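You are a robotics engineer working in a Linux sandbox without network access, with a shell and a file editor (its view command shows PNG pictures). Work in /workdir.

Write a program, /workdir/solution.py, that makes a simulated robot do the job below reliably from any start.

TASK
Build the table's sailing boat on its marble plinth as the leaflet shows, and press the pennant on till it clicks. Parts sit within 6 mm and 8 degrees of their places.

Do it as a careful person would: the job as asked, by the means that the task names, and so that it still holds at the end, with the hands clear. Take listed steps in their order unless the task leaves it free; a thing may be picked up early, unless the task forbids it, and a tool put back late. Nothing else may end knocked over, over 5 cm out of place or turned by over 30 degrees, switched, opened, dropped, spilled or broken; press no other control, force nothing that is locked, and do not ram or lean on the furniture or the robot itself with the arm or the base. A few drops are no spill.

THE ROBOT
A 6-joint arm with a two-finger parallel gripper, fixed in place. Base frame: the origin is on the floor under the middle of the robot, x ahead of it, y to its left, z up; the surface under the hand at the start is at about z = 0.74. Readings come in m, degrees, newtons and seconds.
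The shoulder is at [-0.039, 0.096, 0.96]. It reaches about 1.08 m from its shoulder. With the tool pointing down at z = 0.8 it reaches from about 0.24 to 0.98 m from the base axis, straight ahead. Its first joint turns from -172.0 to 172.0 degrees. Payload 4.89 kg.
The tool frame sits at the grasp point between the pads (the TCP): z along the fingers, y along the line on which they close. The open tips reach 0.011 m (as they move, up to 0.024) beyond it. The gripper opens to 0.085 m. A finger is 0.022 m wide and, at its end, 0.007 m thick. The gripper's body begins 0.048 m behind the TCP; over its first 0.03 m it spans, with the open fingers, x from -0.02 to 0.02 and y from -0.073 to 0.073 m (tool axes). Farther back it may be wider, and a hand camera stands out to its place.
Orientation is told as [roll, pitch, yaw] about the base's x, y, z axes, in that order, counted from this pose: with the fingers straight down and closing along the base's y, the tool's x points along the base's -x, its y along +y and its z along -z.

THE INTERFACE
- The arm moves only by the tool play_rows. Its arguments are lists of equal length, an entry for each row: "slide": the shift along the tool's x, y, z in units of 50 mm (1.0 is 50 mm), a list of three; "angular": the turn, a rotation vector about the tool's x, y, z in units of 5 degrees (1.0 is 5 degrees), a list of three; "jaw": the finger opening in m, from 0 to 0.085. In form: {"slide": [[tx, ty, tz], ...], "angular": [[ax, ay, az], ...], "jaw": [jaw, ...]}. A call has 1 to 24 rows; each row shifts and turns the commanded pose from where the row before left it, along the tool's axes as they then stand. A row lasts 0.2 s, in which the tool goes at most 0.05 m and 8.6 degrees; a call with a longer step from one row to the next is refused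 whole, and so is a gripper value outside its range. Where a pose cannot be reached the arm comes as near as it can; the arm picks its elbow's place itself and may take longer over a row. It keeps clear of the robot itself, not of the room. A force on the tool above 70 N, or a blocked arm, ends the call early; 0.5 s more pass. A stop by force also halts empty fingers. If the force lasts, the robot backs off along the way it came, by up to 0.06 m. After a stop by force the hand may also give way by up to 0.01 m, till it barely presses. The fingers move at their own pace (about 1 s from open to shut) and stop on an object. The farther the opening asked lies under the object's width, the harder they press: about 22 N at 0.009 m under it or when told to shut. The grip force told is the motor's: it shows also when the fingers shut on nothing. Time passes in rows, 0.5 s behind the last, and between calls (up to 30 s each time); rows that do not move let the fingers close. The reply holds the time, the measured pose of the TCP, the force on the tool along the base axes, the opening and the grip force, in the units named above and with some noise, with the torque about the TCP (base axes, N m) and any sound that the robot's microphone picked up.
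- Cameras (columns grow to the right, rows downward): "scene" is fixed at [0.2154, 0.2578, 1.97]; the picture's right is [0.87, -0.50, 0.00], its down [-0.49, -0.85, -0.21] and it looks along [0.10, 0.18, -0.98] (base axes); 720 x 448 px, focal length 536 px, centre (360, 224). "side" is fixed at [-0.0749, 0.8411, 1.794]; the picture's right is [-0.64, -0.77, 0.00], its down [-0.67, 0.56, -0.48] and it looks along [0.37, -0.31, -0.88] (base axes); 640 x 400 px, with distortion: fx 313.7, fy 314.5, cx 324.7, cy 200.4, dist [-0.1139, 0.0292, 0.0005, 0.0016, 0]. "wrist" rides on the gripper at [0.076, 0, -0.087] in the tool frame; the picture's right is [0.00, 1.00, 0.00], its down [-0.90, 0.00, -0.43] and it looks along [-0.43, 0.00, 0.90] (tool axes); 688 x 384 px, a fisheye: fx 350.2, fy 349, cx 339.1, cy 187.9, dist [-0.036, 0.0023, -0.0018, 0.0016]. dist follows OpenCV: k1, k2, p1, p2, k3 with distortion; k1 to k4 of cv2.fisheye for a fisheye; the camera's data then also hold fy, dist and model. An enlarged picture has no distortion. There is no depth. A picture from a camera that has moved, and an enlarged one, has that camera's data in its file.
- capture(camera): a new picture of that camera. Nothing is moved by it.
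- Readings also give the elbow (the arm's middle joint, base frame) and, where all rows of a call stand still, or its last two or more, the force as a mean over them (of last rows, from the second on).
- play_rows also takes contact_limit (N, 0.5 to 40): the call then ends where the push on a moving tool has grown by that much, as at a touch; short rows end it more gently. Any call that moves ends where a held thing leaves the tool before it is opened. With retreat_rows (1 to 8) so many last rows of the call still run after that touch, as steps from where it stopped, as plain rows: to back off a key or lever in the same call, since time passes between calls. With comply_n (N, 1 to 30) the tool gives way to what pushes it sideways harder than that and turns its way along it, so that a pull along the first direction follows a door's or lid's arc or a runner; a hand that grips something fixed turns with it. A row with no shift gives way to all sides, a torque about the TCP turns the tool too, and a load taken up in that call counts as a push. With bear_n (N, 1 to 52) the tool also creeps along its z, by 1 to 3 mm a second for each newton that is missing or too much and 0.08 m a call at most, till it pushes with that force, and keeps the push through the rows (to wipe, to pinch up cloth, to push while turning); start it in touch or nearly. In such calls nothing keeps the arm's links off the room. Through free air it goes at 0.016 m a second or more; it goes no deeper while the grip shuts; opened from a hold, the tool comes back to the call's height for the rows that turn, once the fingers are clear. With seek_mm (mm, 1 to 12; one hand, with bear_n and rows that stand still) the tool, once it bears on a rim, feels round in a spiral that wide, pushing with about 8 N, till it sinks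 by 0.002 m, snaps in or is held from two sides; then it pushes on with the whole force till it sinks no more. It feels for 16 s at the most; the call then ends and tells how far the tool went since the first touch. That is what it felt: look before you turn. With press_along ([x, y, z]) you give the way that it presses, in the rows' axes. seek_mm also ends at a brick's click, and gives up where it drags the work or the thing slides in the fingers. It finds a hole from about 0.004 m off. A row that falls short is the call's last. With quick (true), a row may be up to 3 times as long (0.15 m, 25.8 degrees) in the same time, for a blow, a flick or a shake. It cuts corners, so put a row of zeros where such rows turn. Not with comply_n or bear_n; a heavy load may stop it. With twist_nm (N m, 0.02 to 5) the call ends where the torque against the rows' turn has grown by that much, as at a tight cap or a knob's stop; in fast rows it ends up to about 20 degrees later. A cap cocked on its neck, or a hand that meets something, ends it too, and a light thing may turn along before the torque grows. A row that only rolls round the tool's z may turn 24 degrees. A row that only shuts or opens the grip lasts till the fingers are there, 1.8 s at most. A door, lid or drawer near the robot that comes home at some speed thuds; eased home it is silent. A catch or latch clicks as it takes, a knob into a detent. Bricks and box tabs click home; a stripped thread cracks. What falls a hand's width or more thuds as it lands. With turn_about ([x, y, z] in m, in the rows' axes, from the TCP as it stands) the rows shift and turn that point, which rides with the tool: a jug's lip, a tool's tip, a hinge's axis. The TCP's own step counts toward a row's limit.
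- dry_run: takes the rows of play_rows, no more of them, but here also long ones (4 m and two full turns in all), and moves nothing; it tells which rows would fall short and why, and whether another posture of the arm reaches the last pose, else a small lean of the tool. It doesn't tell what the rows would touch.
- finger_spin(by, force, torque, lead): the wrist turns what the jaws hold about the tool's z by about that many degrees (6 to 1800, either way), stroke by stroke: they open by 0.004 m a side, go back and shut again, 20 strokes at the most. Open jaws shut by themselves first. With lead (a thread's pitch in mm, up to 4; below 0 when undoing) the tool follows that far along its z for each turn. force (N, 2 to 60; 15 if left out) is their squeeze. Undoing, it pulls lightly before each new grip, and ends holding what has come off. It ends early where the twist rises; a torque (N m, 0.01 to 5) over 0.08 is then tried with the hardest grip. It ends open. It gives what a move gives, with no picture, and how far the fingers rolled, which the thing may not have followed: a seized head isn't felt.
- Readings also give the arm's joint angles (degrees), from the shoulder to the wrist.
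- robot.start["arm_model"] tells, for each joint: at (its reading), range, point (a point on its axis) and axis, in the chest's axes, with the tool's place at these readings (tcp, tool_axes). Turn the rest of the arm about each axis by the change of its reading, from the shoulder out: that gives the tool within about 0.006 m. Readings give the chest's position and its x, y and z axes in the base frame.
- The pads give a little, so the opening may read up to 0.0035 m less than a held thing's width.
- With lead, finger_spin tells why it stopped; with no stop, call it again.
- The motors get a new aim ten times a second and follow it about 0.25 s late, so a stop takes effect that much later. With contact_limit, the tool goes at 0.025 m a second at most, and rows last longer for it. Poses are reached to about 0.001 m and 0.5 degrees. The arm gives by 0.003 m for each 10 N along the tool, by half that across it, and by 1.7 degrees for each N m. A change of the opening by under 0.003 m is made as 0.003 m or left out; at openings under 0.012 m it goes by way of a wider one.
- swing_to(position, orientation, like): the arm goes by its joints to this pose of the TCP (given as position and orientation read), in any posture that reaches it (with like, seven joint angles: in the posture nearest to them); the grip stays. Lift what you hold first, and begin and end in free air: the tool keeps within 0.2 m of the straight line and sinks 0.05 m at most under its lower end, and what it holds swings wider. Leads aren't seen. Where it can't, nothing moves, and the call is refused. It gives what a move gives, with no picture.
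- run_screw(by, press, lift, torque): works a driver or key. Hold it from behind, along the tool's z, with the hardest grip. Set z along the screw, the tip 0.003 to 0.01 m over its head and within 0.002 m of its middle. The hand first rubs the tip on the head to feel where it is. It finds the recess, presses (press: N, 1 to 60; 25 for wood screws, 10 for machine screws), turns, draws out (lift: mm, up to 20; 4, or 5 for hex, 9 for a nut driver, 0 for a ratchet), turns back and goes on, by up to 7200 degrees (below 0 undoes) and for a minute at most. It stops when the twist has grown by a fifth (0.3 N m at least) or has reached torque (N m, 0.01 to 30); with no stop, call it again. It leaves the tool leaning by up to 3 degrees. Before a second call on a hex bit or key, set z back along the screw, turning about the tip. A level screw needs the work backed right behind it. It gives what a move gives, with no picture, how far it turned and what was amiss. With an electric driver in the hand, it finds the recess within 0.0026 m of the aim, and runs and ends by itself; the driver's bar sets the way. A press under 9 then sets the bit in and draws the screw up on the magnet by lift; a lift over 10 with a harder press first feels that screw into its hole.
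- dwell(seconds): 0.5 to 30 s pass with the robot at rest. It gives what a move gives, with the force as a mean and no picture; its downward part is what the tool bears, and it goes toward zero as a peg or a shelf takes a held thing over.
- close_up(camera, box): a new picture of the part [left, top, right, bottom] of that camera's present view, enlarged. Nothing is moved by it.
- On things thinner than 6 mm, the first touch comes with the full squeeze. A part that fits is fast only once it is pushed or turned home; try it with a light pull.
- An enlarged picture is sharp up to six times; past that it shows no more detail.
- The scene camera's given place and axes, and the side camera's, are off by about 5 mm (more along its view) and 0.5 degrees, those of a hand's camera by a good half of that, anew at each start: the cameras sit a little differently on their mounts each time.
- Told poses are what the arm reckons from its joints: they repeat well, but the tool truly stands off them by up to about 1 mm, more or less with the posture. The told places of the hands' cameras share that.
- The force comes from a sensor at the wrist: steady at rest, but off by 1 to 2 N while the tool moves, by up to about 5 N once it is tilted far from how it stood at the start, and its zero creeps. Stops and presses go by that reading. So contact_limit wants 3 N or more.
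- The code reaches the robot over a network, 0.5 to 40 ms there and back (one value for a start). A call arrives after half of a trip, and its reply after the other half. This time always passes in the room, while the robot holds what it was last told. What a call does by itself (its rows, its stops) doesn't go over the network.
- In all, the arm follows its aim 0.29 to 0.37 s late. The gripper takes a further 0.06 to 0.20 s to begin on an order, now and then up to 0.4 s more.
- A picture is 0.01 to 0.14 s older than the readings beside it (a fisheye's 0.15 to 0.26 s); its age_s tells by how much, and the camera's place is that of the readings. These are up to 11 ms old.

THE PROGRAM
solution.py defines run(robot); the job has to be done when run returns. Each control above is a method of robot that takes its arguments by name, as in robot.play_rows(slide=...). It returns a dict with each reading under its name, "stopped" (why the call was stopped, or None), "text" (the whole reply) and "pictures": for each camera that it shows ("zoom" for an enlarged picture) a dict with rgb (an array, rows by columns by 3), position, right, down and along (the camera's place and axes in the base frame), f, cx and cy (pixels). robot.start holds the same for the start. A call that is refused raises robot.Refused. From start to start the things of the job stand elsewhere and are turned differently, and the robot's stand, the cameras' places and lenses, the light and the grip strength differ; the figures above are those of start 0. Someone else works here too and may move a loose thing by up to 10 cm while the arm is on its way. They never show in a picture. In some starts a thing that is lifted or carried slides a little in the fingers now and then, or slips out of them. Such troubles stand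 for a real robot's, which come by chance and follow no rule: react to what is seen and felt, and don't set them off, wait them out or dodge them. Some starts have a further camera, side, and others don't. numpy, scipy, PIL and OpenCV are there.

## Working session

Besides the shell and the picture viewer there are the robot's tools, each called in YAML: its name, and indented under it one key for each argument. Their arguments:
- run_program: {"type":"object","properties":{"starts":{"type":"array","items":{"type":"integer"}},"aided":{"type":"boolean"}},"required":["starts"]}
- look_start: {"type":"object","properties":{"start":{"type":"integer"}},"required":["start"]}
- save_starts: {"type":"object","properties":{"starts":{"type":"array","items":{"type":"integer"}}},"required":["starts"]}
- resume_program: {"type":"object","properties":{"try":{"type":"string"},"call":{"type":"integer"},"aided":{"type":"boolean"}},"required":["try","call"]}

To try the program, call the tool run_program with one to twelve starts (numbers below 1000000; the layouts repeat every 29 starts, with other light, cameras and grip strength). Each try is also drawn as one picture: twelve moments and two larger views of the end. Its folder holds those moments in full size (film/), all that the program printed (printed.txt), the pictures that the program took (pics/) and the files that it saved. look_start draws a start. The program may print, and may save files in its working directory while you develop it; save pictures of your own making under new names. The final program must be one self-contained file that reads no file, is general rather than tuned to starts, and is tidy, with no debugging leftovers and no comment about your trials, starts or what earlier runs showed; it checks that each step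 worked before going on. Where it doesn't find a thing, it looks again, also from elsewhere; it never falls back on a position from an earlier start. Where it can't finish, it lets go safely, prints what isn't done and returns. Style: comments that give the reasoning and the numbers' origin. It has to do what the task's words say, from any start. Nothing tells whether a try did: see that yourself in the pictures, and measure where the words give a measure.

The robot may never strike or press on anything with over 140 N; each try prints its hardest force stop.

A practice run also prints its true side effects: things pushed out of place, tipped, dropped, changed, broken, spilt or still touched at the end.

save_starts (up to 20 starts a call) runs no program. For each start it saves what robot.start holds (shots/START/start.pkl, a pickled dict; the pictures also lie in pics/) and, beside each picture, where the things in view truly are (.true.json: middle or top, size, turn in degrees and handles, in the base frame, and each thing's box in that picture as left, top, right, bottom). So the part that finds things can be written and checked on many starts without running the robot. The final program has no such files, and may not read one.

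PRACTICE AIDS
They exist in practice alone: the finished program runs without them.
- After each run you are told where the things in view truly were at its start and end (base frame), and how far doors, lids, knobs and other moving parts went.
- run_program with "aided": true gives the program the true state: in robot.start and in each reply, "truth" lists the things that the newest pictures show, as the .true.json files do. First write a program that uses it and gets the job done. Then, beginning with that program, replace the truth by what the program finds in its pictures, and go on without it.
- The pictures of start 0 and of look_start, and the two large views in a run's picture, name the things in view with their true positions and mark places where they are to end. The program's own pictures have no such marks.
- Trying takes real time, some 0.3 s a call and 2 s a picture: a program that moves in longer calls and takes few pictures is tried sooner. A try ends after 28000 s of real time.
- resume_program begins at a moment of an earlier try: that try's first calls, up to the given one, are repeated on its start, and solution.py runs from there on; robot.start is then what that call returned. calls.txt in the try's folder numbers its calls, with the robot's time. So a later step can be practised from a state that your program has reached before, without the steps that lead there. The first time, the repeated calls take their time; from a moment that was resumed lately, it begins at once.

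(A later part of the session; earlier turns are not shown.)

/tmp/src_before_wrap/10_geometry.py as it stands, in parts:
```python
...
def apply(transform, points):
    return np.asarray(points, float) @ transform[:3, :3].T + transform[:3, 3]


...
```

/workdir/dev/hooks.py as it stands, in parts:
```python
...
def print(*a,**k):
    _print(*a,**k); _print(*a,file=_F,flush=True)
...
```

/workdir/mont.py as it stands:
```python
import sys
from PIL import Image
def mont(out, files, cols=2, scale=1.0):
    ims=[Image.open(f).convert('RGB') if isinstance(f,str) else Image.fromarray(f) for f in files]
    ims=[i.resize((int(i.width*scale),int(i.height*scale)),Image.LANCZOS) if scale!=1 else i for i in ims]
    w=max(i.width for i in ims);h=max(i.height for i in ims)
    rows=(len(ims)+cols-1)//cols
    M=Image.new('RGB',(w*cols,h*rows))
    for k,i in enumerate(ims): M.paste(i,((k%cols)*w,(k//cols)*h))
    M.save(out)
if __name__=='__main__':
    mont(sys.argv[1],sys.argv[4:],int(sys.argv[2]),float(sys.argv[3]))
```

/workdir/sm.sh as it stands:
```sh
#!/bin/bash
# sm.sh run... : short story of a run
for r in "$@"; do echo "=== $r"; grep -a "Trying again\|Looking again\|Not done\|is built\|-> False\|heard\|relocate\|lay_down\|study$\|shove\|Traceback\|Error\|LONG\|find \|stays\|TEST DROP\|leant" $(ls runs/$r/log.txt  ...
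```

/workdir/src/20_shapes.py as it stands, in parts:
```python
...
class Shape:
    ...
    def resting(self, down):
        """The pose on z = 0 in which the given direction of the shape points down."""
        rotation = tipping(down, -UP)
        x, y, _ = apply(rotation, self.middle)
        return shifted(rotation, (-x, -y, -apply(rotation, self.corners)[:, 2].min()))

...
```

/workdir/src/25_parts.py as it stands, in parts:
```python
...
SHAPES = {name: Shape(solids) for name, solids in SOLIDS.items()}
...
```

```bash
cd /workdir; sed -n '/build hull/,$p' runs/042_start117/log.txt | grep -av "presence" | cut -c1-190 | head -150
```

```text
[ 41    95] build hull
[ 41    95]  refresh
[ 42    95]  pick hull
[ 42    95]   route
[ 42    95]   route -> plinth w 0.058 tcp [-0.    0.   -3.08] z [ 0.  0. -1.] 1.1s
[ 46   102]   fit#64 hull q=0.95 d=0.00 moved [-0.55 -0.16  0.02] [ 0.03 -0.09 -0.01] err [0.96 0.11 0.11]
[ 46   102]   grasp 0.058
[ 48   106]    . 8 5 [595.4 483.  794.5] F [-0.8, -0.5, 0.2] w 0.0705 
[ 49   108]    . 7 5 [595.7 483.3 782.1] F [-0.2, -0.4, 0.5] w 0.0705 
[ 55   113]    feel [-0.34 -0.34  0.14] [595.8 483.1 783.3] 0.0705
[ 58   117]   feel [ 0.06  0.3  -2.7 ] [595.6 483.  791.6] 0.0572
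[ 60   120]   feel [-0.76 -0.23 -2.84] [595.6 483.  803.1] 0.0572
[ 60   120]  take_aim 0.35
[ 63   122]   fit#65 hull q=0.94 d=0.00 moved [ 0.09  0.72 -0.56] [ 0.09 -0.1   0.06] err [ 1.01 -0.2  -0.17]
[ 63   122]   fit#66 plinth q=0.78 d=0.37 moved [-0.32  0.46 -0.01] [ 0.01 -0.01 -0.09] err [ 0.06 -0.22 -0.01]
[ 63   122]  take_aim -> True
[ 63   122]  lower
[ 64   124]   . 4  [505.7 420.3 839.3] F [-0.3, -0.5, 0.2] w 0.0189 stopped in row 4: the held thing left the tool; the commanded pose is now the measured one
Trying again, as the hull has slipped out of the fingers.
[ 64   124]  find hull
[ 68   130]   fit#67 hull q=0.68 d=0.49 moved [ 3.85 -0.47 -0.84] [-0.   -0.08  0.04] err [3.31 5.02 1.36]
[ 68   130]   fit#68 hull q=0.40 d=0.71 moved [ 1.02  0.92 -1.98] [ 0.   -0.07 -0.03] err [ 6.28 -7.94  1.36]
[ 68   130]   fit#69 hull q=0.22 d=0.74 moved [-0.72  0.51 -7.59] [ 0.04 -1.24 -0.09] err [ 8.68 -8.14 -0.21]
[ 68   130]   identify hull
[ 71   138]    fit#70 hull q=0.15 d=0.82 moved [ 0.55 -0.44 -0.76] [ 0.03  0.14 -0.07] err [3.   4.06 1.43]
[ 71   138]    fit#71 hull q=0.10 d=0.88 moved [ 2.28 -0.9   2.09] [ 0.05 -1.46 -0.66] err [3.18 8.52 1.36]
[ 71   138]    fit#72 hull q=0.13 d=0.92 moved [ 0.2  -0.41 -5.46] [ 0.02  0.59 -0.04] err [-0.66  1.38 -0.19]
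[ 71   138]    fit#73 hull q=0.11 d=0.93 moved [ 1.47  0.35 -4.07] [ 0.07 -1.92 -0.13] err [ 7.59 -8.36 -0.19]
[ 71   138]    fit#74 hull q=0.03 d=0.93 moved [0.05 0.17 0.  ] [-0.    0.    0.37] err [-12.79   5.13   3.  ]
[ 74   144]    fit#75 hull q=0.71 d=0.67 moved [-7.97 -0.2   6.09] [19.27 -4.69  4.11] err [ 0.02 -0.56  2.33]
[ 74   144]    fit#76 hull q=0.24 d=0.85 moved [ 0.52 -5.61  2.08] [ -6.    -1.08 -11.25] err [ 18.94 -24.01  25.54]
[ 74   144]    fit#77 hull q=0.72 d=0.63 moved [ -2.28  15.72 -11.53] [-31.28  -1.27 -11.22] err [-0.26 -0.2   2.29]
[ 74   144]    fit#78 hull q=0.38 d=0.87 moved [-2.51  0.21  6.24] [-16.28  -1.77   0.09] err [-10.52   0.53  14.55]
[ 74   144]    fit#79 hull q=0.22 d=0.93 moved [-1.91  4.5   0.47] [-3.82  1.37 12.31] err [-28.66  20.13  39.84]
[ 74   144]   identify -> False
[ 74   144]   identify hull
[ 77   152]    fit#80 hull q=0.09 d=0.89 moved [-1.96  0.35  0.68] [-0.01  0.75 -0.4 ] err [5.41 2.39 1.36]
[ 77   152]    fit#81 hull q=0.13 d=0.92 moved [-0.24 -0.06  0.05] [ 0.12 -1.63 -0.73] err [-1.33  8.85  1.35]
[ 77   152]    fit#82 hull q=0.01 d=0.97 moved [-0.64 -0.05 -1.01] [ 0.01  0.3  -0.01] err [-15.09   8.94  -0.21]
[ 77   152]    fit#83 hull q=0.08 d=0.94 moved [ 0.13  0.37 -5.06] [-0.03  0.81  0.06] err [-5.03  3.95 -0.2 ]
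[ 77   152]    fit#84 hull q=0.06 d=0.92 moved [-0.05  2.62  0.  ] [ 0.02 -0.    0.46] err [ 0.87 -6.09  3.  ]
[ 80   158]    fit#85 hull q=0.44 d=0.84 moved [-9.34  1.64 13.65] [-22.62  -4.04  -5.22] err [-7.64  9.74 -0.35]
[ 80   158]    fit#86 hull q=0.49 d=0.81 moved [-0.85 -3.68 -8.06] [27.59 -3.9  12.19] err [-6.64 11.68 -1.04]
[ 80   158]    fit#87 hull q=0.73 d=0.60 moved [ 5.68  3.45 10.56] [18.79 -4.96  4.4 ] err [ 1.04  0.   -0.89]
[ 80   158]    fit#88 hull q=0.51 d=0.85 moved [-4.31 -4.27 -5.73] [-28.35  -1.58 -10.17] err [ 3.91  0.6  -3.39]
[ 80   158]    fit#89 hull q=0.69 d=0.61 moved [  3.77 -17.99   2.8 ] [ 45.34  10.01 -10.92] err [ 1.    0.25 -1.34]
[ 80   158]   identify -> True
[ 80   158]  refresh
[ 81   158]  pick hull
[ 81   158]   route
[ 81   158]   route -> None w 0.008 tcp [-28.   -20.43  16.71] z [-0.    0.98 -0.17] 1.1s
[ 85   170]   fit#90 hull q=0.87 d=0.36 moved [ 0.13 -1.14 -0.81] [-0.18  0.11  0.  ] err [ 0.4  -0.69  0.2 ]
[ 85   170]   grasp 0.008
[ 87   173]    . 8 5 [594.6 520.4 804.5] F [-0.1, -0.4, 0.2] w 0.0196 
[ 88   175]    . 6 5 [594.1 519.6 792.1] F [-0.4, -0.3, 0.2] w 0.0196 
[ 90   177]    feel [-0.39 -0.28  0.28] [594.1 519.6 792.2] 0.0196
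[ 93   180]   feel [-0.43 -0.78 -2.11] [594.  519.9 799.3] 0.0081
[ 95   183]   feel [-0.62 -0.08 -2.34] [594.  519.8 812.3] 0.0081
[ 95   183]  take_aim 0.35
[ 98   189]   fit#91 hull q=0.05 d=0.91 moved [0.24 0.26 0.52] [ 0.18 -1.18  0.32] err [  1.9  -20.42  13.68]
[ 98   189]   fit#92 hull q=0.05 d=0.91 moved [0.24 0.25 0.52] [ 0.18 -1.18  0.31] err [  1.9  -20.42  13.68]
[ 98   189]  take_aim -> False
[ 98   189]  study
[102   195]   fit#93 hull q=0.05 d=0.91 moved [0.4  0.8  0.65] [ 2.29 -1.43 -0.34] err [ 15.81 -19.     7.61]
[102   195]   fit#94 hull q=0.05 d=0.91 moved [0.4  0.8  0.65] [ 2.29 -1.43 -0.34] err [ 15.81 -19.     7.61]
[102   195]   fit#95 hull q=0.04 d=0.93 moved [ 0.47  0.88 -0.08] [ 0.3  -0.78 -0.91] err [  9.11 -19.82   3.85]
[102   195]   fit#96 hull q=0.02 d=0.95 moved [ 0.02 -0.21  0.41] [-1.34 -1.22  0.57] err [ 14.62 -11.59   7.43]
[102   195]   fit#97 hull q=0.03 d=0.94 moved [-0.07 -1.07  0.15] [-1.68  0.24 -0.15] err [ 15.18 -28.01   8.3 ]
[102   195]   fit#98 hull q=0.04 d=0.93 moved [ 0.11 -0.27 -0.51] [-0.35 -0.68  0.4 ] err [ 13.6  -18.32   6.9 ]
[102   195]   fit#99 hull q=0.04 d=0.94 moved [ 0.32 -0.35 -0.08] [-0.03 -0.1  -1.07] err [  6.82 -17.93   2.91]
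[102   195]   fit#100 hull q=0.03 d=0.95 moved [ 0.16  0.97 -0.75] [ 1.65 -0.69 -0.27] err [  9.51 -10.01   4.47]
[102   195]   fit#101 hull q=0.03 d=0.94 moved [0.48 0.46 0.33] [-0.43 -1.21 -0.41] err [ 10.92 -25.31   4.75]
[102   195]   fit#102 hull q=0.03 d=0.94 moved [ 0.12  0.35 -0.94] [ 0.23 -0.21 -0.44] err [ 19.68 -22.44  10.55]
[102   195]   fit#103 hull q=0.04 d=0.93 moved [-0.12 -0.07 -0.43] [-0.87 -0.05  0.49] err [ 13.24 -21.96   7.15]
[102   195]   fit#104 hull q=0.04 d=0.94 moved [ 0.13 -0.3  -0.29] [-0.21 -0.81 -0.14] err [ 17.83 -13.82   9.29]
[102   195]   fit#105 hull q=0.03 d=0.94 moved [ 0.08 -0.05 -0.  ] [-0.79 -0.01 -0.42] err [ 17.65 -29.53   9.47]
[102   195]   fit#106 hull q=0.03 d=0.94 moved [ 0.11 -0.08  0.32] [-0.75 -0.42  0.03] err [ 10.13 -14.18   4.98]
[102   195]   fit#107 hull q=0.03 d=0.94 moved [ 0.21 -1.44  1.42] [ 0.5  -0.1  -0.58] err [  4.46 -13.71   1.67]
[102   195]   fit#108 hull q=0.03 d=0.94 moved [-0.13  0.98  0.17] [ 0.29 -0.66  0.87] err [ 6.36 -5.7   3.  ]
[102   195]   fit#109 hull q=0.02 d=0.95 moved [0.23 0.68 0.71] [ 1.97 -0.83  0.74] err [  6.71 -21.15   2.73]
[102   195]   fit#110 hull q=0.04 d=0.93 moved [-0.04  0.47  0.97] [-1.02 -0.    0.27] err [ 24.19 -21.8   13.41]
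[102   195]   fit#111 hull q=0.04 d=0.93 moved [0.35 0.3  2.39] [ 2.56 -0.54 -0.79] err [ 16.71 -20.5    8.45]
[102   195]   fit#112 hull q=0.02 d=0.94 moved [-0.    0.96 -0.45] [ 0.99 -0.32  0.19] err [ 20.95 -15.36  11.4 ]
[102   195]   fit#113 hull q=0.04 d=0.93 moved [0.37 1.25 0.02] [ 1.03 -0.18 -1.4 ] err [ 20.83 -30.94  10.92]
[102   195]   fit#114 hull q=0.06 d=0.93 moved [-0.02  0.26  1.22] [ 2.29 -0.95  1.62] err [ 5.87 -7.    2.51]
[102   195]   fit#115 hull q=0.06 d=0.93 moved [-0.88  2.26  0.32] [-0.66  0.3   2.96] err [-2.96 -6.87 -1.25]
[102   195]   fit#116 hull q=0.08 d=0.90 moved [-0.27  1.52 -0.21] [ 1.82 -1.53  1.79] err [1.65 0.7  0.18]
[102   195]   fit#117 hull q=0.03 d=0.95 moved [0.07 1.56 0.6 ] [-0.69 -0.83  2.22] err [  2.62 -15.12   0.53]
[102   195]   fit#118 hull q=0.07 d=0.88 moved [-0.55  0.93 -0.5 ] [-1.56  1.43  1.18] err [ 30.29 -23.53  17.97]
[102   195]   fit#119 hull q=0.08 d=0.87 moved [-0.09 -1.24  0.97] [-4.12 -0.22  0.52] err [ 25.6  -21.09  14.22]
[102   195]   fit#120 hull q=0.04 d=0.91 moved [-0.08  1.19  1.09] [-0.15  0.41  0.17] err [ 27.02 -14.31  15.23]
[102   195]   fit#121 hull q=0.05 d=0.93 moved [ 0.77 -1.89  0.17] [-0.05 -1.46 -0.98] err [ 30.47 -30.01  15.67]
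[102   195]   fit#122 hull q=0.02 d=0.96 moved [-0.1   1.22 -1.73] [-0.83  0.13  0.4 ] err [ 0.09  3.22 -0.42]
[102   195]   fit#123 hull q=0.03 d=0.95 moved [-0.18 -0.33  0.19] [-1.25 -0.35  1.59] err [-4.68  2.52 -3.25]
[102   195]   fit#124 hull q=0.03 d=0.95 moved [ 0.24  0.22 -0.47] [ 1.51 -0.95 -0.09] err [-1.06 11.4  -1.8 ]
[102   195]   fit#125 hull q=0.04 d=0.94 moved [ 0.19 -0.29  0.57] [ 0.16 -0.71  1.9 ] err [ 0.03 -4.93 -1.05]
[102   195]   fit#126 hull q=0.04 d=0.90 moved [-0.    0.44  0.46] [ 1.17  0.27 -0.47] err [ 40.38 -19.42  22.84]
[102   195]   fit#127 hull q=0.04 d=0.91 moved [-0.18  1.27  1.27] [2.53 1.05 0.05] err [ 32.05 -19.68  18.45]
[102   195]   fit#128 hull q=0.05 d=0.89 moved [-0.08  0.06  0.88] [-0.76  0.34  0.35] err [ 38.01 -10.49  21.58]
[102   195]   fit#129 hull q=0.06 d=0.90 moved [-0.65 -0.15  1.15] [0.17 1.29 0.79] err [ 37.45 -26.33  22.19]
[106   207]   fit#130 hull q=0.04 d=0.93 moved [ 0.4  -2.12  0.46] [ 0.11 -0.6  -1.74] err [ -8.97 -26.64  10.14]
[106   207]   fit#131 hull q=0.04 d=0.93 moved [ 0.4  -1.89  0.57] [ 0.13 -0.67 -1.68] err [ -8.93 -26.42  10.01]
[106   207]   fit#132 hull q=0.04 d=0.93 moved [-0.11 -0.52 -0.79] [-1.01  0.39 -0.04] err [-14.14 -19.67   6.07]
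[106   207]   fit#133 hull q=0.03 d=0.95 moved [ 0.18 -1.01 -0.26] [-0.89 -0.53 -0.54] err [ -4.29 -19.86   8.37]
[106   207]   fit#134 hull q=0.04 d=0.93 moved [ 0.58 -0.32  0.61] [-0.11 -1.29 -0.44] err [-17.45 -27.04   7.49]
[106   207]   fit#135 hull q=0.04 d=0.93 moved [-0.07  0.13 -0.38] [-0.4   0.08  0.35] err [-10.24 -20.99   7.71]
[106   207]   fit#136 hull q=0.03 d=0.95 moved [0.15 0.76 0.25] [-0.39 -0.55  0.02] err [-13.08 -14.44   3.18]
[106   207]   fit#137 hull q=0.03 d=0.94 moved [ 0.13  0.18 -0.06] [-1.07 -1.95  0.62] err [ -4.08 -15.1    5.69]
[106   207]   fit#138 hull q=0.04 d=0.94 moved [0.5  0.08 1.78] [ 1.06 -1.34  0.15] err [-16.2  -22.32   5.57]
[106   207]   fit#139 hull q=0.03 d=0.94 moved [ 0.08 -0.45 -0.19] [-0.29  0.06 -0.68] err [ -9.75 -29.16  11.74]
[106   207]   fit#140 hull q=0.02 d=0.95 moved [0.14 0.24 0.04] [ 0.65 -0.06 -0.43] err [-13.35 -22.37   7.22]
[106   207]   fit#141 hull q=0.04 d=0.93 moved [0.14 0.85 0.94] [ 1.67 -1.57  0.17] err [ -3.71 -21.2    8.94]
[106   207]   fit#142 hull q=0.04 d=0.93 moved [ 0.32  0.08 -0.81] [-1.64 -1.09  0.59] err [-18.45 -31.28   9.68]
[106   207]   fit#143 hull q=0.04 d=0.93 moved [0.06 1.52 0.47] [ 0.83 -0.52  0.33] err [ -8.15 -14.62   4.79]
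[106   207]   fit#144 hull q=0.04 d=0.94 moved [-0.08  0.97  0.17] [ 0.78 -0.13  0.48] err [-11.97  -9.03   1.2 ]
[106   207]   fit#145 hull q=0.04 d=0.92 moved [ 0.18 -0.31  0.08] [-1.66 -1.65  0.23] err [ -2.83 -10.82   3.94]
[106   207]   fit#146 hull q=0.05 d=0.93 moved [0.32 0.96 0.79] [ 0.39 -0.43 -1.01] err [-16.03 -17.03   3.47]
[106   207]   fit#147 hull q=0.04 d=0.93 moved [-0.23  1.57  0.74] [-0.21  0.53  0.58] err [ -8.94 -31.57  13.67]
[106   207]   fit#148 hull q=0.04 d=0.93 moved [ 0.33 -1.48  0.44] [ 0.08  0.35 -1.49] err [-10.85 -28.    10.64]
[106   207]   fit#149 hull q=0.02 d=0.95 moved [0.26 0.34 0.69] [ 2.04 -1.62 -0.53] err [ -2.71 -26.23  11.58]
[106   207]   fit#150 hull q=0.07 d=0.91 moved [ 0.57 -2.33 -0.46] [-0.21 -0.55 -1.66] err [-15.71 -37.13  13.24]
[106   207]   fit#151 hull q=0.03 d=0.94 moved [ 0.02 -0.42 -0.27] [-0.83  0.31 -0.65] err [ -6.09 -10.18   3.47]
[106   207]   fit#152 hull q=0.03 d=0.94 moved [0.05 0.1  0.42] [-1.32 -0.23  0.13] err [-8.75 -3.99 -0.58]
[106   207]   fit#153 hull q=0.04 d=0.93 moved [-0.05 -0.61 -0.4 ] [-1.31 -0.03  0.1 ] err [-0.64 -4.21  2.03]
[106   207]   fit#154 hull q=0.05 d=0.93 moved [-0.11 -0.62 -0.16] [-1.94  0.21  0.15] err [-14.35 -12.32   2.29]
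[106   207]   fit#155 hull q=0.03 d=0.94 moved [-0.14  0.01  0.22] [ 0.02 -0.08  1.06] err [ -5.39 -38.7   17.95]
[106   207]   fit#156 hull q=0.03 d=0.94 moved [ 0.05 -0.26  0.94] [ 0.36 -0.09 -0.12] err [ -8.21 -32.33  13.75]
[106   207]   fit#157 hull q=0.04 d=0.93 moved [-0.06  0.03 -0.27] [0.22 0.28 0.17] err [ -0.13 -32.78  16.52]
[106   207]   fit#158 hull q=0.06 d=0.93 moved [0.21 0.65 2.14] [ 1.84 -0.74  0.19] err [-13.07 -38.65  15.13]
[106   207]   fit#159 hull q=0.04 d=0.93 moved [-0.55  1.02 -0.73] [-1.73  0.26  3.01] err [2.15 0.33 1.23]
[106   207]   fit#160 hull q=0.03 d=0.95 moved [-0.13  0.52 -0.12] [-0.81 -0.48  1.42] err [-0.85  5.6  -2.96]
[106   207]   fit#161 hull q=0.04 d=0.95 moved [ 0.49 -0.31  0.67] [ 1.19 -0.82 -0.95] err [ 8.84  4.9  -0.66]
[106   207]   fit#162 hull q=0.03 d=0.95 moved [ 0.19 -0.2  -0.2 ] [-0.45 -0.6   0.5 ] err [-5.98 -2.75 -0.68]
[106   207]   fit#163 hull q=0.03 d=0.94 moved [ 0.06 -0.61 -0.51] [-0.86 -0.36  0.2 ] err [  3.4  -46.59  24.09]
[106   207]   fit#164 hull q=0.05 d=0.92 moved [-0.1  -1.05 -0.58] [-0.08 -0.12  0.46] err [  0.09 -40.6   20.41]
[106   207]   fit#165 hull q=0.03 d=0.93 moved [-0.01 -0.13 -0.08] [ 0.25 -0.16  0.3 ] err [  8.44 -39.79  22.28]
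[106   207]   fit#166 hull q=0.05 d=0.92 moved [-0.12 -0.18  1.21] [ 0.23 -0.4   0.88] err [ -5.01 -46.61  21.88]
[110   218]   fit#167 hull q=0.03 d=0.94 moved [ 0.11  0.11 -1.12] [ 1.19 -0.49  0.05] err [ 15.66 -22.8    9.66]
[110   218]   fit#168 hull q=0.03 d=0.94 moved [ 0.11  0.11 -1.12] [ 1.19 -0.49  0.05] err [ 15.66 -22.8    9.66]
[110   218]   fit#169 hull q=0.04 d=0.93 moved [ 0.34 -1.04 -0.68] [ 0.58 -0.81 -0.41] err [ 10.09 -22.63   6.06]
[110   218]   fit#170 hull q=0.02 d=0.96 moved [-0.02 -0.21 -0.29] [-0.05 -0.03  0.11] err [ 13.58 -14.11   8.75]
[110   218]   fit#171 hull q=0.02 d=0.95 moved [-0.13 -0.5   0.48] [-0.22  0.33 -0.3 ] err [ 13.94 -29.41   9.19]
[110   218]   fit#172 hull q=0.04 d=0.94 moved [-0.02  0.16 -1.74] [-1.28 -0.07  0.22] err [ 12.52 -21.33   8.12]
[110   218]   fit#173 hull q=0.04 d=0.93 moved [ 0.28 -1.98 -1.2 ] [-2.85 -0.65 -0.36] err [  8.08 -21.61   5.02]
[110   218]   fit#174 hull q=0.02 d=0.95 moved [ 0.14 -0.17 -0.57] [-0.78 -0.56 -0.16] err [ 10.52 -12.28   6.62]
[110   218]   fit#175 hull q=0.03 d=0.94 moved [0.16 0.4  0.5 ] [ 0.57 -0.18 -0.59] err [ 10.05 -26.99   6.45]
[110   218]   fit#176 hull q=0.04 d=0.92 moved [-0.13 -0.78 -1.61] [-3.41  0.59 -0.19] err [ 20.78 -25.02  13.24]
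[110   218]   fit#177 hull q=0.03 d=0.94 moved [-0.01  1.03 -0.18] [ 0.57 -0.26  0.27] err [ 11.61 -23.56   7.52]
[110   218]   fit#178 hull q=0.03 d=0.94 moved [-0.04 -0.22 -0.38] [-1.06  0.43 -0.03] err [ 17.24 -15.79  11.03]
[110   218]   fit#179 hull q=0.03 d=0.94 moved [-0.17 -0.54 -0.29] [-0.92  0.47 -0.13] err [ 17.47 -31.71  11.32]
```

View /workdir/runs/042_start117/film.png

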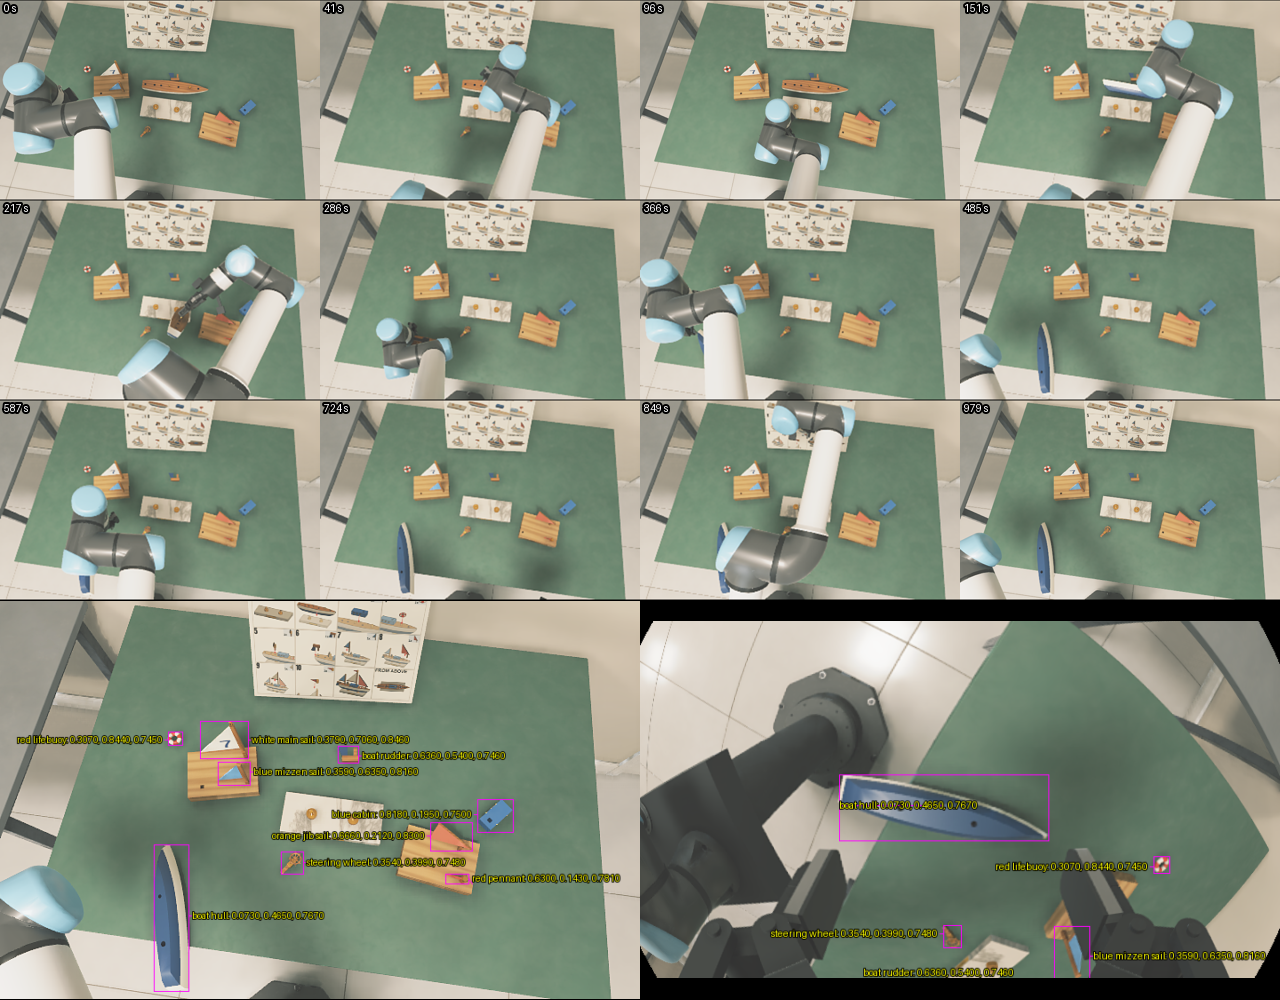

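```bash
cd /workdir; cat src/65_holds.py
```

```text
# --------------------------------------------------------------------------- choosing holds

ALONG, ACROSS = (1, 0, 0), (0, 1, 0)


def round_pinches(middle, axis, angles, width, cost=0.0):
    """Pinches on something round, turned about its axis from the one across the boat."""
    return [(middle, turn(axis, angle)[:3, 1], width, cost + abs(angle) / 150) for angle in angles]


def mast_pinches(z, cost=0.0):
    return round_pinches((0, 0, z), "z", (0, -15, 15, -35, 35), 11, cost)


def neck_pinches(*heights):
    """Pinches on a square tenon, near either of its sides: these reach a sail that lies flat."""
    return [((0, y, z), ALONG, 8, 1) for y in (-2.5, 2.5) for z in heights]


def flag_pinch(yaw):
    """A pinch from the flag's tip to the far side of the pennant's cap."""
    closing = turn("z", yaw)[:3, 0]
    return (0, 0, 11.5) - 16.5 * closing, closing, 48, 1


# Where a part can be pinched: the middle between the pads (mm), the line on which they close,
# the width there (mm), and a cost that puts the firmest pinches first. The dear ones serve to
# fetch a part out of a tight spot, or to stand it up again if it has fallen.
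PINCHES = {
    "hull": [((x, 0, -7), ACROSS, 58, abs(x) / 40) for x in (0, -20, 20)]
    + [((-28, 0, 6), ALONG, 8, 2), ((-10, 0, -23), UP, 46, 1)],
    "cabin": [((x, 0, 12), ACROSS, 36, abs(x + 23) / 60) for x in (-23, -45, 0)]
    + [((-23, 0, 10), ALONG, 78, 1), ((-23, 0, 10), UP, 20, 1)],
    "lifebuoy": [((0, 0, 5.3), turn("z", yaw)[:3, 1], 36, 0) for yaw in range(0, 180, 15)],
    # The wheel rolls off single spokes, so each pad takes two.
    "wheel": round_pinches((-8, 0, 23.5), "x", (-22.5, 22.5, -67.5, 67.5), 32.3, 0.2)
    + [((-1.9, 0, 21), ALONG, 15.8, 0), ((0, 0, -12), ACROSS, 8, 1), ((-4, 0, 9.2), UP, 62.5, 2)]
    + [((1.5, 0, z), ACROSS, 12, 0.5) for z in (6, 22)],
    "rudder": [((-13, 0, 7.3), ALONG, 42, 0.1), ((-13, 0, 7.3), UP, 15.4, 1)]
    + [((x, 0, 7.3), ACROSS, 12, 0) for x in (-13, 0)],
    "mizzen": mast_pinches(102) + mast_pinches(85, 0.1) + neck_pinches(9, 13),
    "jib": [((0, 0, 22), ACROSS, 8, 0), ((-22, 0, 75), ACROSS, 4.2, 1)] + neck_pinches(10, 14),
    "main sail": mast_pinches(157) + mast_pinches(135, 0.1) + neck_pinches(20, 28),
    "pennant": round_pinches((0, 0, 11), "z", (0, -15, 15, -35, 35), 15)
    + [flag_pinch(-9), flag_pinch(9), ((0, 0, 11), UP, 22, 1)],
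}
APPROACH = 0.05       # the hand comes in along its own axis over this distance
SHOVE = 0.05          # how far a part is pushed when no hold reaches it
EXTRA_LEG = 2.0       # the cost of setting a part down and taking it anew


@lru_cache(maxsize=None)
def all_holds(name):
    """Every pinch at every lean and depth: tool poses in the part's frame, widths and costs."""
    tools, widths, costs = [], [], []
    for middle, closing, width, cost in PINCHES[name]:
        tip = finger_reach(width / 1000)
        for lean, flip in product(range(0, 360, 10), (0, 180)):
            frame = pose(np.array(middle) / 1000) @ tipping(ACROSS, closing)
            frame = frame @ turn("y", lean) @ turn("z", flip)
            for aside, depth in product((0, -4, 4, -7, 7), (2, 4, 7, 11, 15)):
                tools.append(frame @ pose((aside / 1000, 0, depth / 1000 - tip)))
                widths.append(width / 1000)
                costs.append(cost + 1.5 / depth + 1.5 / (11 - abs(aside)))     # off the pad's edges
    return np.array(tools), np.array(widths), np.array(costs)


def openings(width):
    """The usual opening round a part, and a narrow one. Under 0.012 m the jaws make a detour."""
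    return [min(OPEN, max(width + 2 * side, 0.014)) for side in (0.006, 0.003)]


@lru_cache(maxsize=None)
def fits_in_hand(name, index):
    """Whether both pads and nothing else meet the part, in the hold and on the way into it."""
    tools, widths, _ = all_holds(name)
    back, width = inverse(tools[index]), widths[index]
    points = apply(back, SHAPES[name].cloud)
    if hand_gap(points, width + 0.003) < 0.0009 or any(
            hand_gap(points + (0, 0, way), openings(width)[1]) < 0.002 for way in (0.015, 0.03)):
        return False
    # A pad that lands 1.5 mm off must not press on a sail either: that would jam the tenon.
    x, y, z = apply(back, SHAPES[name].fine_cloud).T
    inside = np.minimum(0.011 - np.abs(x), 0.019 - np.abs(z - finger_reach(width) + 0.019))
    if np.any(np.abs(np.abs(y[inside > -0.0015]) - width / 2 - 0.01) < 0.0095):
        return False
    gripped = y[(inside > 0.0015) & (np.abs(y) < width / 2 + 0.001)]
    return len(gripped) > 0 and np.ptp(gripped) > width - 0.0025


def tenon_in_sight(name, hold, width):
    """The share of the tenon's tip that the hand's camera sees in a hold."""
    tip = box((-4, 4), (-4, 4), (1.5 - TENON,)) / 1000
    bodies = [(SHAPES[name], np.eye(4)), (hand_shape(round(width * 1000)), hold)]
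    return in_sight(apply(hold, CAMERA[:3, 3]), tip, bodies)


def pushed(points, spot, shift):
    """Where the points of a thing on the table are, at five stages of a push on one spot.

    Friction resists turning about as inertia would, so the thing turns as in a blow.
    """
    stages, step = [], shift / 5
    for _ in range(5):
        arms = (points - points.mean(0))[:, :2]
        x, y, _ = spot - points.mean(0)
        swing = (x * step[1] - y * step[0]) / (np.sum(arms ** 2) / len(arms) + x ** 2 + y ** 2)
        points = apply(pose(spot + step) @ turn("z", np.degrees(swing)), points - spot)
        spot = spot + step
        stages.append(points)
    return stages


class Planner:
    """Finds the hold, and if need be the stops on the way, that bring a part to its seat."""

    def __init__(self, world, name, failed=()):
        self.world, self.name = world, name
        self.tools, self.widths, self.costs = all_holds(name)
        for hold in failed:       # holds like one that has failed are tried last
            alike = np.linalg.norm(self.tools[:, :3] - hold[:3], axis=1) < (0.4, 0.4, 0.4, 0.012)
            self.costs = self.costs + 0.8 * alike.all(1)
        self.room = Room(world.bodies([name]))
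        self.rough_costs, self.visits = {}, {}

    def support(self, berth):
        """The height of the flat that the part stands on; a masthead has none."""
        place = self.world.place_of(berth)
        if berth.carrier == "main sail":
            return TABLE
        if self.name in WITH_TENON and berth.entry:
            return place[2, 3]
        return apply(place, SHAPES[self.name].corners)[:, 2].min()

    def tip_height(self, berth, holds, width):
        """How far the fingertips stay above that flat, in one hold or in many."""
        heights = box_heights(self.world.place_of(berth) @ holds, width)
        return heights[..., :TIP_BOXES].min(-1) - self.support(berth)

    def drop(self, berth):
        """How far short of its seat a part may be let go: once a tenon is well in, it slides on."""
        return 0.008 if self.name in WITH_TENON and berth.entry else 0.0

    def rough(self, berth, drop=0.0):
        """For all holds at a berth: a cost for the lean, and for the fingertips' want of room."""
        if (berth, drop) not in self.rough_costs:
            tools = self.world.place_of(berth) @ self.tools
            lean = np.degrees(np.arccos(np.clip(-tools[:, 2, 2], -1, 1)))
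            height = np.zeros(len(tools))
            for width in np.unique(self.widths):
                same = self.widths == width
                height[same] = np.where(box_heights(tools[same], width).min(1) < TABLE - drop, -1,
                                        self.tip_height(berth, self.tools[same], width))
            cost = 0.5 * (lean / 45) ** 2 + (lean > 63) + np.where(
                height > 0.0014, (0.0008 / np.maximum(height, 1e-4)) ** 2, 1.5 - height / 0.005)
            possible = (lean < 82) & (height > 0.0014 - drop)
            self.rough_costs[berth, drop] = np.where(possible, cost, np.inf)
        return self.rough_costs[berth, drop]

    def visit(self, berth, hold, width):
        """The least gap as the hand comes to a berth and leaves it, and the opening to use."""
        tool = self.world.place_of(berth) @ hold
        backed = [joints_for(tool @ pose((0, 0, -back))) for back in (0, 0.015, 0.03, APPROACH)]
        raised = [joints_for(shifted(tool, k * (berth.entry + 0.02) * UP)) for k in (0.5, 1)]
        if any(joints is None for joints in backed + raised):
            return -1.0, None
        if np.ptp([joints[5] for joints in backed + raised]) > 90:      # the wrist would unwind
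            return -1.0, None
        support = self.support(berth)

        def least(postures, jaw):
            return min(self.room.gap(joints, jaw, support=support) for joints in postures)

        carried = least(raised, width)
        if carried < 0.001:
            return carried, None
        wide, narrow = openings(width)
        gap = min(carried, least(backed, wide))
        if gap < 0.004:
            other = min(carried, least(backed, narrow))
            if other > gap + 0.001:
                return other, narrow
        return gap, wide

    def tightness(self, berth, index):
        """A cost for the gaps that a hold leaves at a berth."""
        if (berth, index) not in self.visits:
            gap, _ = self.visit(berth, self.tools[index], self.widths[index])
            self.visits[berth, index] = 0.5 * (0.005 / gap) ** 2 if gap > 0.0018 else np.inf
        return self.visits[berth, index]

    def leg(self, source, target, bound=np.inf):
        """The cheapest hold that serves at both berths, as (cost, index), if it beats the bound."""
        rough = self.costs + self.rough(source) + self.rough(target, self.drop(target))
        best = bound, None
        for index in np.argsort(rough):
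            cost = rough[index]
            if cost >= best[0] - 0.1:         # a gain this small is not worth looking for
                break
            if not fits_in_hand(self.name, index):
                continue
            if self.name in WITH_TENON and target.entry:
                seen = tenon_in_sight(self.name, self.tools[index], self.widths[index])
                cost += 3 * max(0, 0.5 - seen)
            for berth in (target, source):
                if cost < best[0]:
                    cost += self.tightness(berth, index)
            if cost < best[0]:
                best = cost, index
        return best

    def fallback(self, hold, width):
        """The best berth that a part can be put in with the hold that the hand has on it now."""
        for berths in (STEPS[self.name], self.holes(), self.table_berths()):
            usable = [berth for berth in berths if self.serves(berth, hold, width)]
            if usable:
                return max(usable, key=lambda berth: -(self.world.place_of(berth) @ hold)[2, 2])
        return None

    def serves(self, berth, hold, width):
        """Whether a hold will do at a berth; a part may fall 2 mm."""
        return (self.tip_height(berth, hold, width) > -0.002 - self.drop(berth)
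                and self.visit(berth, hold, width)[0] > 0.001)

    def takes_part(self, berth):
        """Whether the part has room at a berth; the rudder's blade has to hang beside the block."""
        cloud = SHAPES[self.name].cloud
        hanging = apply(berth.offset, cloud[(cloud[:, 2] < -0.002) & (cloud[:, 0] < -0.006)])
        over_block = np.all(np.abs(hanging[:, :2]) < SHAPES[berth.carrier].high[:2] + 0.002, axis=1)
        standing = apply(self.world.place_of(berth), cloud[cloud[:, 2] > 0.006])
        return not over_block.any() and self.room.tree.query(standing)[0].min() > 0.004

    def holes(self):
        """The places on the blocks where the part can be set down for a while."""
        return ([berth for berth in spare_berths(self.name) if self.takes_part(berth)]
                + (PENNANT_PROPS if self.name == "pennant" else []))

    def table_berths(self):
        """The ways in which the part can be laid down on a free spot."""
        spot = pose(self.world.free_spot(self.name))
        return [Berth(None, spot @ turn("z", yaw) @ rest)
                for rest in RESTS[self.name] for yaw in range(0, 360, 45)]

    def route(self, source):
        """The first leg of the best way from a berth to the seat: (hold, berth), or None."""
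        best = np.inf, None, None
        reached = {goal: 0.0 for goal in STEPS[self.name]}      # berths, and the cost from each on
        stops = None
        for _ in range(4):
            for berth, onward in sorted(reached.items(), key=itemgetter(1)):
                cost, index = self.leg(source, berth, best[0] - onward)
                if index is not None:
                    best = cost + onward, index, berth
            if best[0] < min(reached.values()) + EXTRA_LEG + 1.5:
                break
            stops = self.holes() + self.table_berths() if stops is None else stops
            further = {}
            for stop in stops:
                extra = EXTRA_LEG + (0 if stop.carrier else 1)      # a hole holds it more surely
                least = best[0] - extra - 0.5
                for berth, onward in reached.items():
                    cost, index = self.leg(stop, berth, least - onward)
                    if index is not None:
                        least = cost + onward
                        further[stop] = least + extra
            reached, stops = further, [stop for stop in stops if stop not in further]
            if not reached:
                break
        return None if best[1] is None else best[1:]

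    def pushes(self):
        """The pushes that take a loose part to more open table: (cost, start and heading) pairs."""
        points = apply(self.world.places[self.name], SHAPES[self.name].cloud)
        points = some(points[points[:, 2] > points[:, 2].min() + 0.003], 300)
        for yaw in range(0, 360, 20):
            frame = pose(points.mean(0)) @ turn("z", yaw)
            ahead, aside, _ = apply(inverse(frame), points).T
            for lane in np.arange(aside.min() + 0.005, aside.max(), 0.012):
                tip = frame @ pose((ahead[np.abs(aside - lane) < 0.011].min(), lane, 0))
                stages = pushed(points, tip[:3, 3], SHOVE * tip[:3, 0])
                gaps = self.room.tree.query(stages, distance_upper_bound=0.08)[0]
                if np.min(gaps[1:]) > 0.002 and self.world.on_cloth(stages[-1].mean(0)) > 0.05:
                    yield abs(lane) / 10 - np.minimum(gaps[-1], 0.08).mean(), tip

    def shove(self, earlier):
        """How to push a loose part with shut fingers, unlike some earlier pushes: (tool, shift)."""
        whole, support = Room(self.world.bodies()), self.support(self.world.berth_now(self.name))
        attitudes = list(product((0, -30, 30, -55, 55), (0, -25, 25, -50), range(0, 360, 90)))
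        options = []
        for cost, tip in self.pushes():
            for roll, lean, spin in attitudes:
                tool = tip @ turn("x", 180 + roll) @ turn("y", lean) @ turn("z", spin)
                tool = shifted(tool @ pose((0, 0, -finger_reach(0))), -0.016 * tip[:3, 0])
                tool = shifted(tool, (support + 0.003 - box_heights(tool, 0).min()) * UP)
                tried = sum(np.linalg.norm((tool - other)[:3, 3]) < 0.02 for other in earlier)
                options.append((cost + (abs(roll) + abs(lean)) / 6000 + 0.03 * tried,
                                (tool, (SHOVE + 0.005) * tip[:3, 0])))

        def blocked(option):
            tool, shift = option
            checks = [(whole, tool @ pose((0, 0, -back))) for back in (0, 0.02, APPROACH)]
            checks += [(self.room, shifted(tool, share * shift)) for share in (0.3, 0.6, 1)]
            checks += [(self.room, shifted(tool, 0.8 * shift) @ pose((0, 0, -APPROACH)))]
            free = all((joints := joints_for(one)) is not None
                       and room.gap(joints, 0, support=support) > 0.002 for room, one in checks)
            return 0 if free else np.inf

        return cheapest(options, blocked)
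```

```bash
cd /workdir; ls -d runs/0[2-4]*_* | wc -l; grep -ah "has slipped" runs/0[2-4]*/printed.txt | sort | uniq -c; grep -al "hull has slipped" runs/0*/printed.txt; ./sm.sh 042_start117 | head -30; cd dev; cat > rs.py <<'EOF'
from lib import *
s=SHAPES['hull']
# centre of mass from the solids
m=0;c=0
for p in s.solids:
    h=ConvexHull(p); o=p.mean(0)
    for t in p[h.simplices]:
        v=abs(np.linalg.det(t-o))/6; m+=v; c=c+v*(t.sum(0)+o)/4
c/=m; print('com',c*1000,m*1e6)
H=ConvexHull(s.corners); seen=[]
for eq,t in zip(H.equations,H.simplices):
    n=eq[:3]; d=-(eq[3]+n@c); q=c+d*n
    if (H.equations[:,:3]@q+H.equations[:,3]).max()<1e-6 and not any(np.allclose(n,o,atol=1e-3) for o in seen):
        seen.append(n); print(n.round(3),round(d*1000,1),'mid height',round(apply(s.resting(n),s.middle)[2]*1000,1),'top',round(apply(s.resting(n),s.corners)[:,2].max()*1000,1))
EOF
PYTHONPATH=.:$PYTHONPATH python rs.py; cat ../src/30_hand.py
```

```text
101
      5 Trying again, as the cabin has slipped out of the fingers.
      6 Trying again, as the hull has slipped out of the fingers.
      3 Trying again, as the jib has slipped out of the fingers.
      3 Trying again, as the lifebuoy has slipped out of the fingers.
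      2 Trying again, as the main sail has slipped out of the fingers.
      8 Trying again, as the mizzen has slipped out of the fingers.
      2 Trying again, as the pennant has slipped out of the fingers.
     13 Trying again, as the rudder has slipped out of the fingers.
     12 Trying again, as the wheel has slipped out of the fingers.
runs/016_start1/printed.txt
runs/017_start0/printed.txt
runs/018_start2/printed.txt
runs/019_start8/printed.txt
runs/034_start66/printed.txt
runs/041_start98/printed.txt
runs/042_start117/printed.txt
=== 042_start117
Trying again, as the hull has slipped out of the fingers.
[ 74   144]   identify -> False
[ 98   189]  take_aim -> False
[ 98   189]  study
[110   218]  study -> False
[110   218]  lay_down
[122   254]   identify -> False
[148   299]   . 24  [226.  520.5 963.2] F [-0.5, -0.3, 0.0] w 0.0052 heard: thud stopped in row 12: the held thing left the tool
Trying again, as the hull has slipped out of the fingers.
[160   324]   shove hull
[164   342]    relocate hull
[172   357]     measure -> False
[179   370]     identify -> False
[179   370]     find hull
[189   395]      identify -> False
[196   414]      identify -> False
Trying again, as no hold reached the hull where it lay.
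[203   427]   shove hull
[209   449]    relocate hull
[217   464]     measure -> False
[224   477]     identify -> False
[224   477]     find hull
[234   503]      identify -> False
[241   521]      identify -> False
[248   539]      identify -> False
[259   573]      identify -> False
[266   590]      identify -> False
[273   608]      identify -> False
[282   631]      identify -> False
com [-14.664  -0.    -20.492] 565.9049757505674
[-0.043  0.329  0.943] 32.1 mid height 27.6 top 64.0
[-0.038  0.366  0.93 ] 32.1 mid height 27.6 top 64.0
[ 0.01   0.909 -0.416] 27.3 mid height 29.4 top 62.4
[-0.038 -0.366  0.93 ] 32.1 mid height 27.6 top 64.0
[-0.043 -0.329  0.943] 32.1 mid height 27.6 top 64.0
[ 0.01  -0.909 -0.416] 27.3 mid height 29.4 top 62.4
[ 0.012  0.998 -0.066] 27.6 mid height 27.8 top 58.2
[ 0.013 -0.998 -0.066] 27.6 mid height 27.8 top 58.2
[-0.042 -0.007  0.999] 33.1 mid height 28.2 top 64.2
[-0.  0. -1.] 25.5 mid height 31.0 top 62.0
[-0.042  0.007  0.999] 33.1 mid height 28.2 top 64.2
# --------------------------------------------------------------------------- the hand and the arm

def finger_reach(jaw):
    """How far the tips stand beyond the TCP. They swing on links, from 0.011 m when open to
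    0.024 m when shut, and an arc of radius 0.057 m passes through these two figures."""
    sine = jaw / 2 / 0.057 - 0.096
    return 0.024 - 0.057 * (1 - np.sqrt(1 - sine ** 2))


@lru_cache(maxsize=None)
def hand_shape(jaw_mm):
    """The hand as its camera sees it, a little too large, to mask what it hides."""
    half, tip = jaw_mm / 2, finger_reach(jaw_mm / 1000) * 1000
    solids = [box((-39, 39), (-40, 40), (-140, -62))]
    finger = [box((-12.5, 12.5), (half - 0.5, half + 9), (tip - 40, tip + 1.5)),
              np.vstack([box((-15, 15), (half + 4, half + 14), (tip - 20,)),
                         box((-16, 16), (half - 2, half + 32), (tip - 58, tip - 40))]),
              np.vstack([box((-21, 21), (half - 2, half + 14), (tip - 46, tip - 34)),
                         box((-21, 21), (4, 22), (-85, -70))]),
              np.vstack([box((-15, 15), (half + 15, half + 33), (tip - 58, tip - 42)),
                         box((-15, 15), (30, 70), (-100, -80))])]
    solids += [points * (1, side, 1) for side in (-1, 1) for points in finger]
    return Shape([(points, "hand") for points in solids])
```

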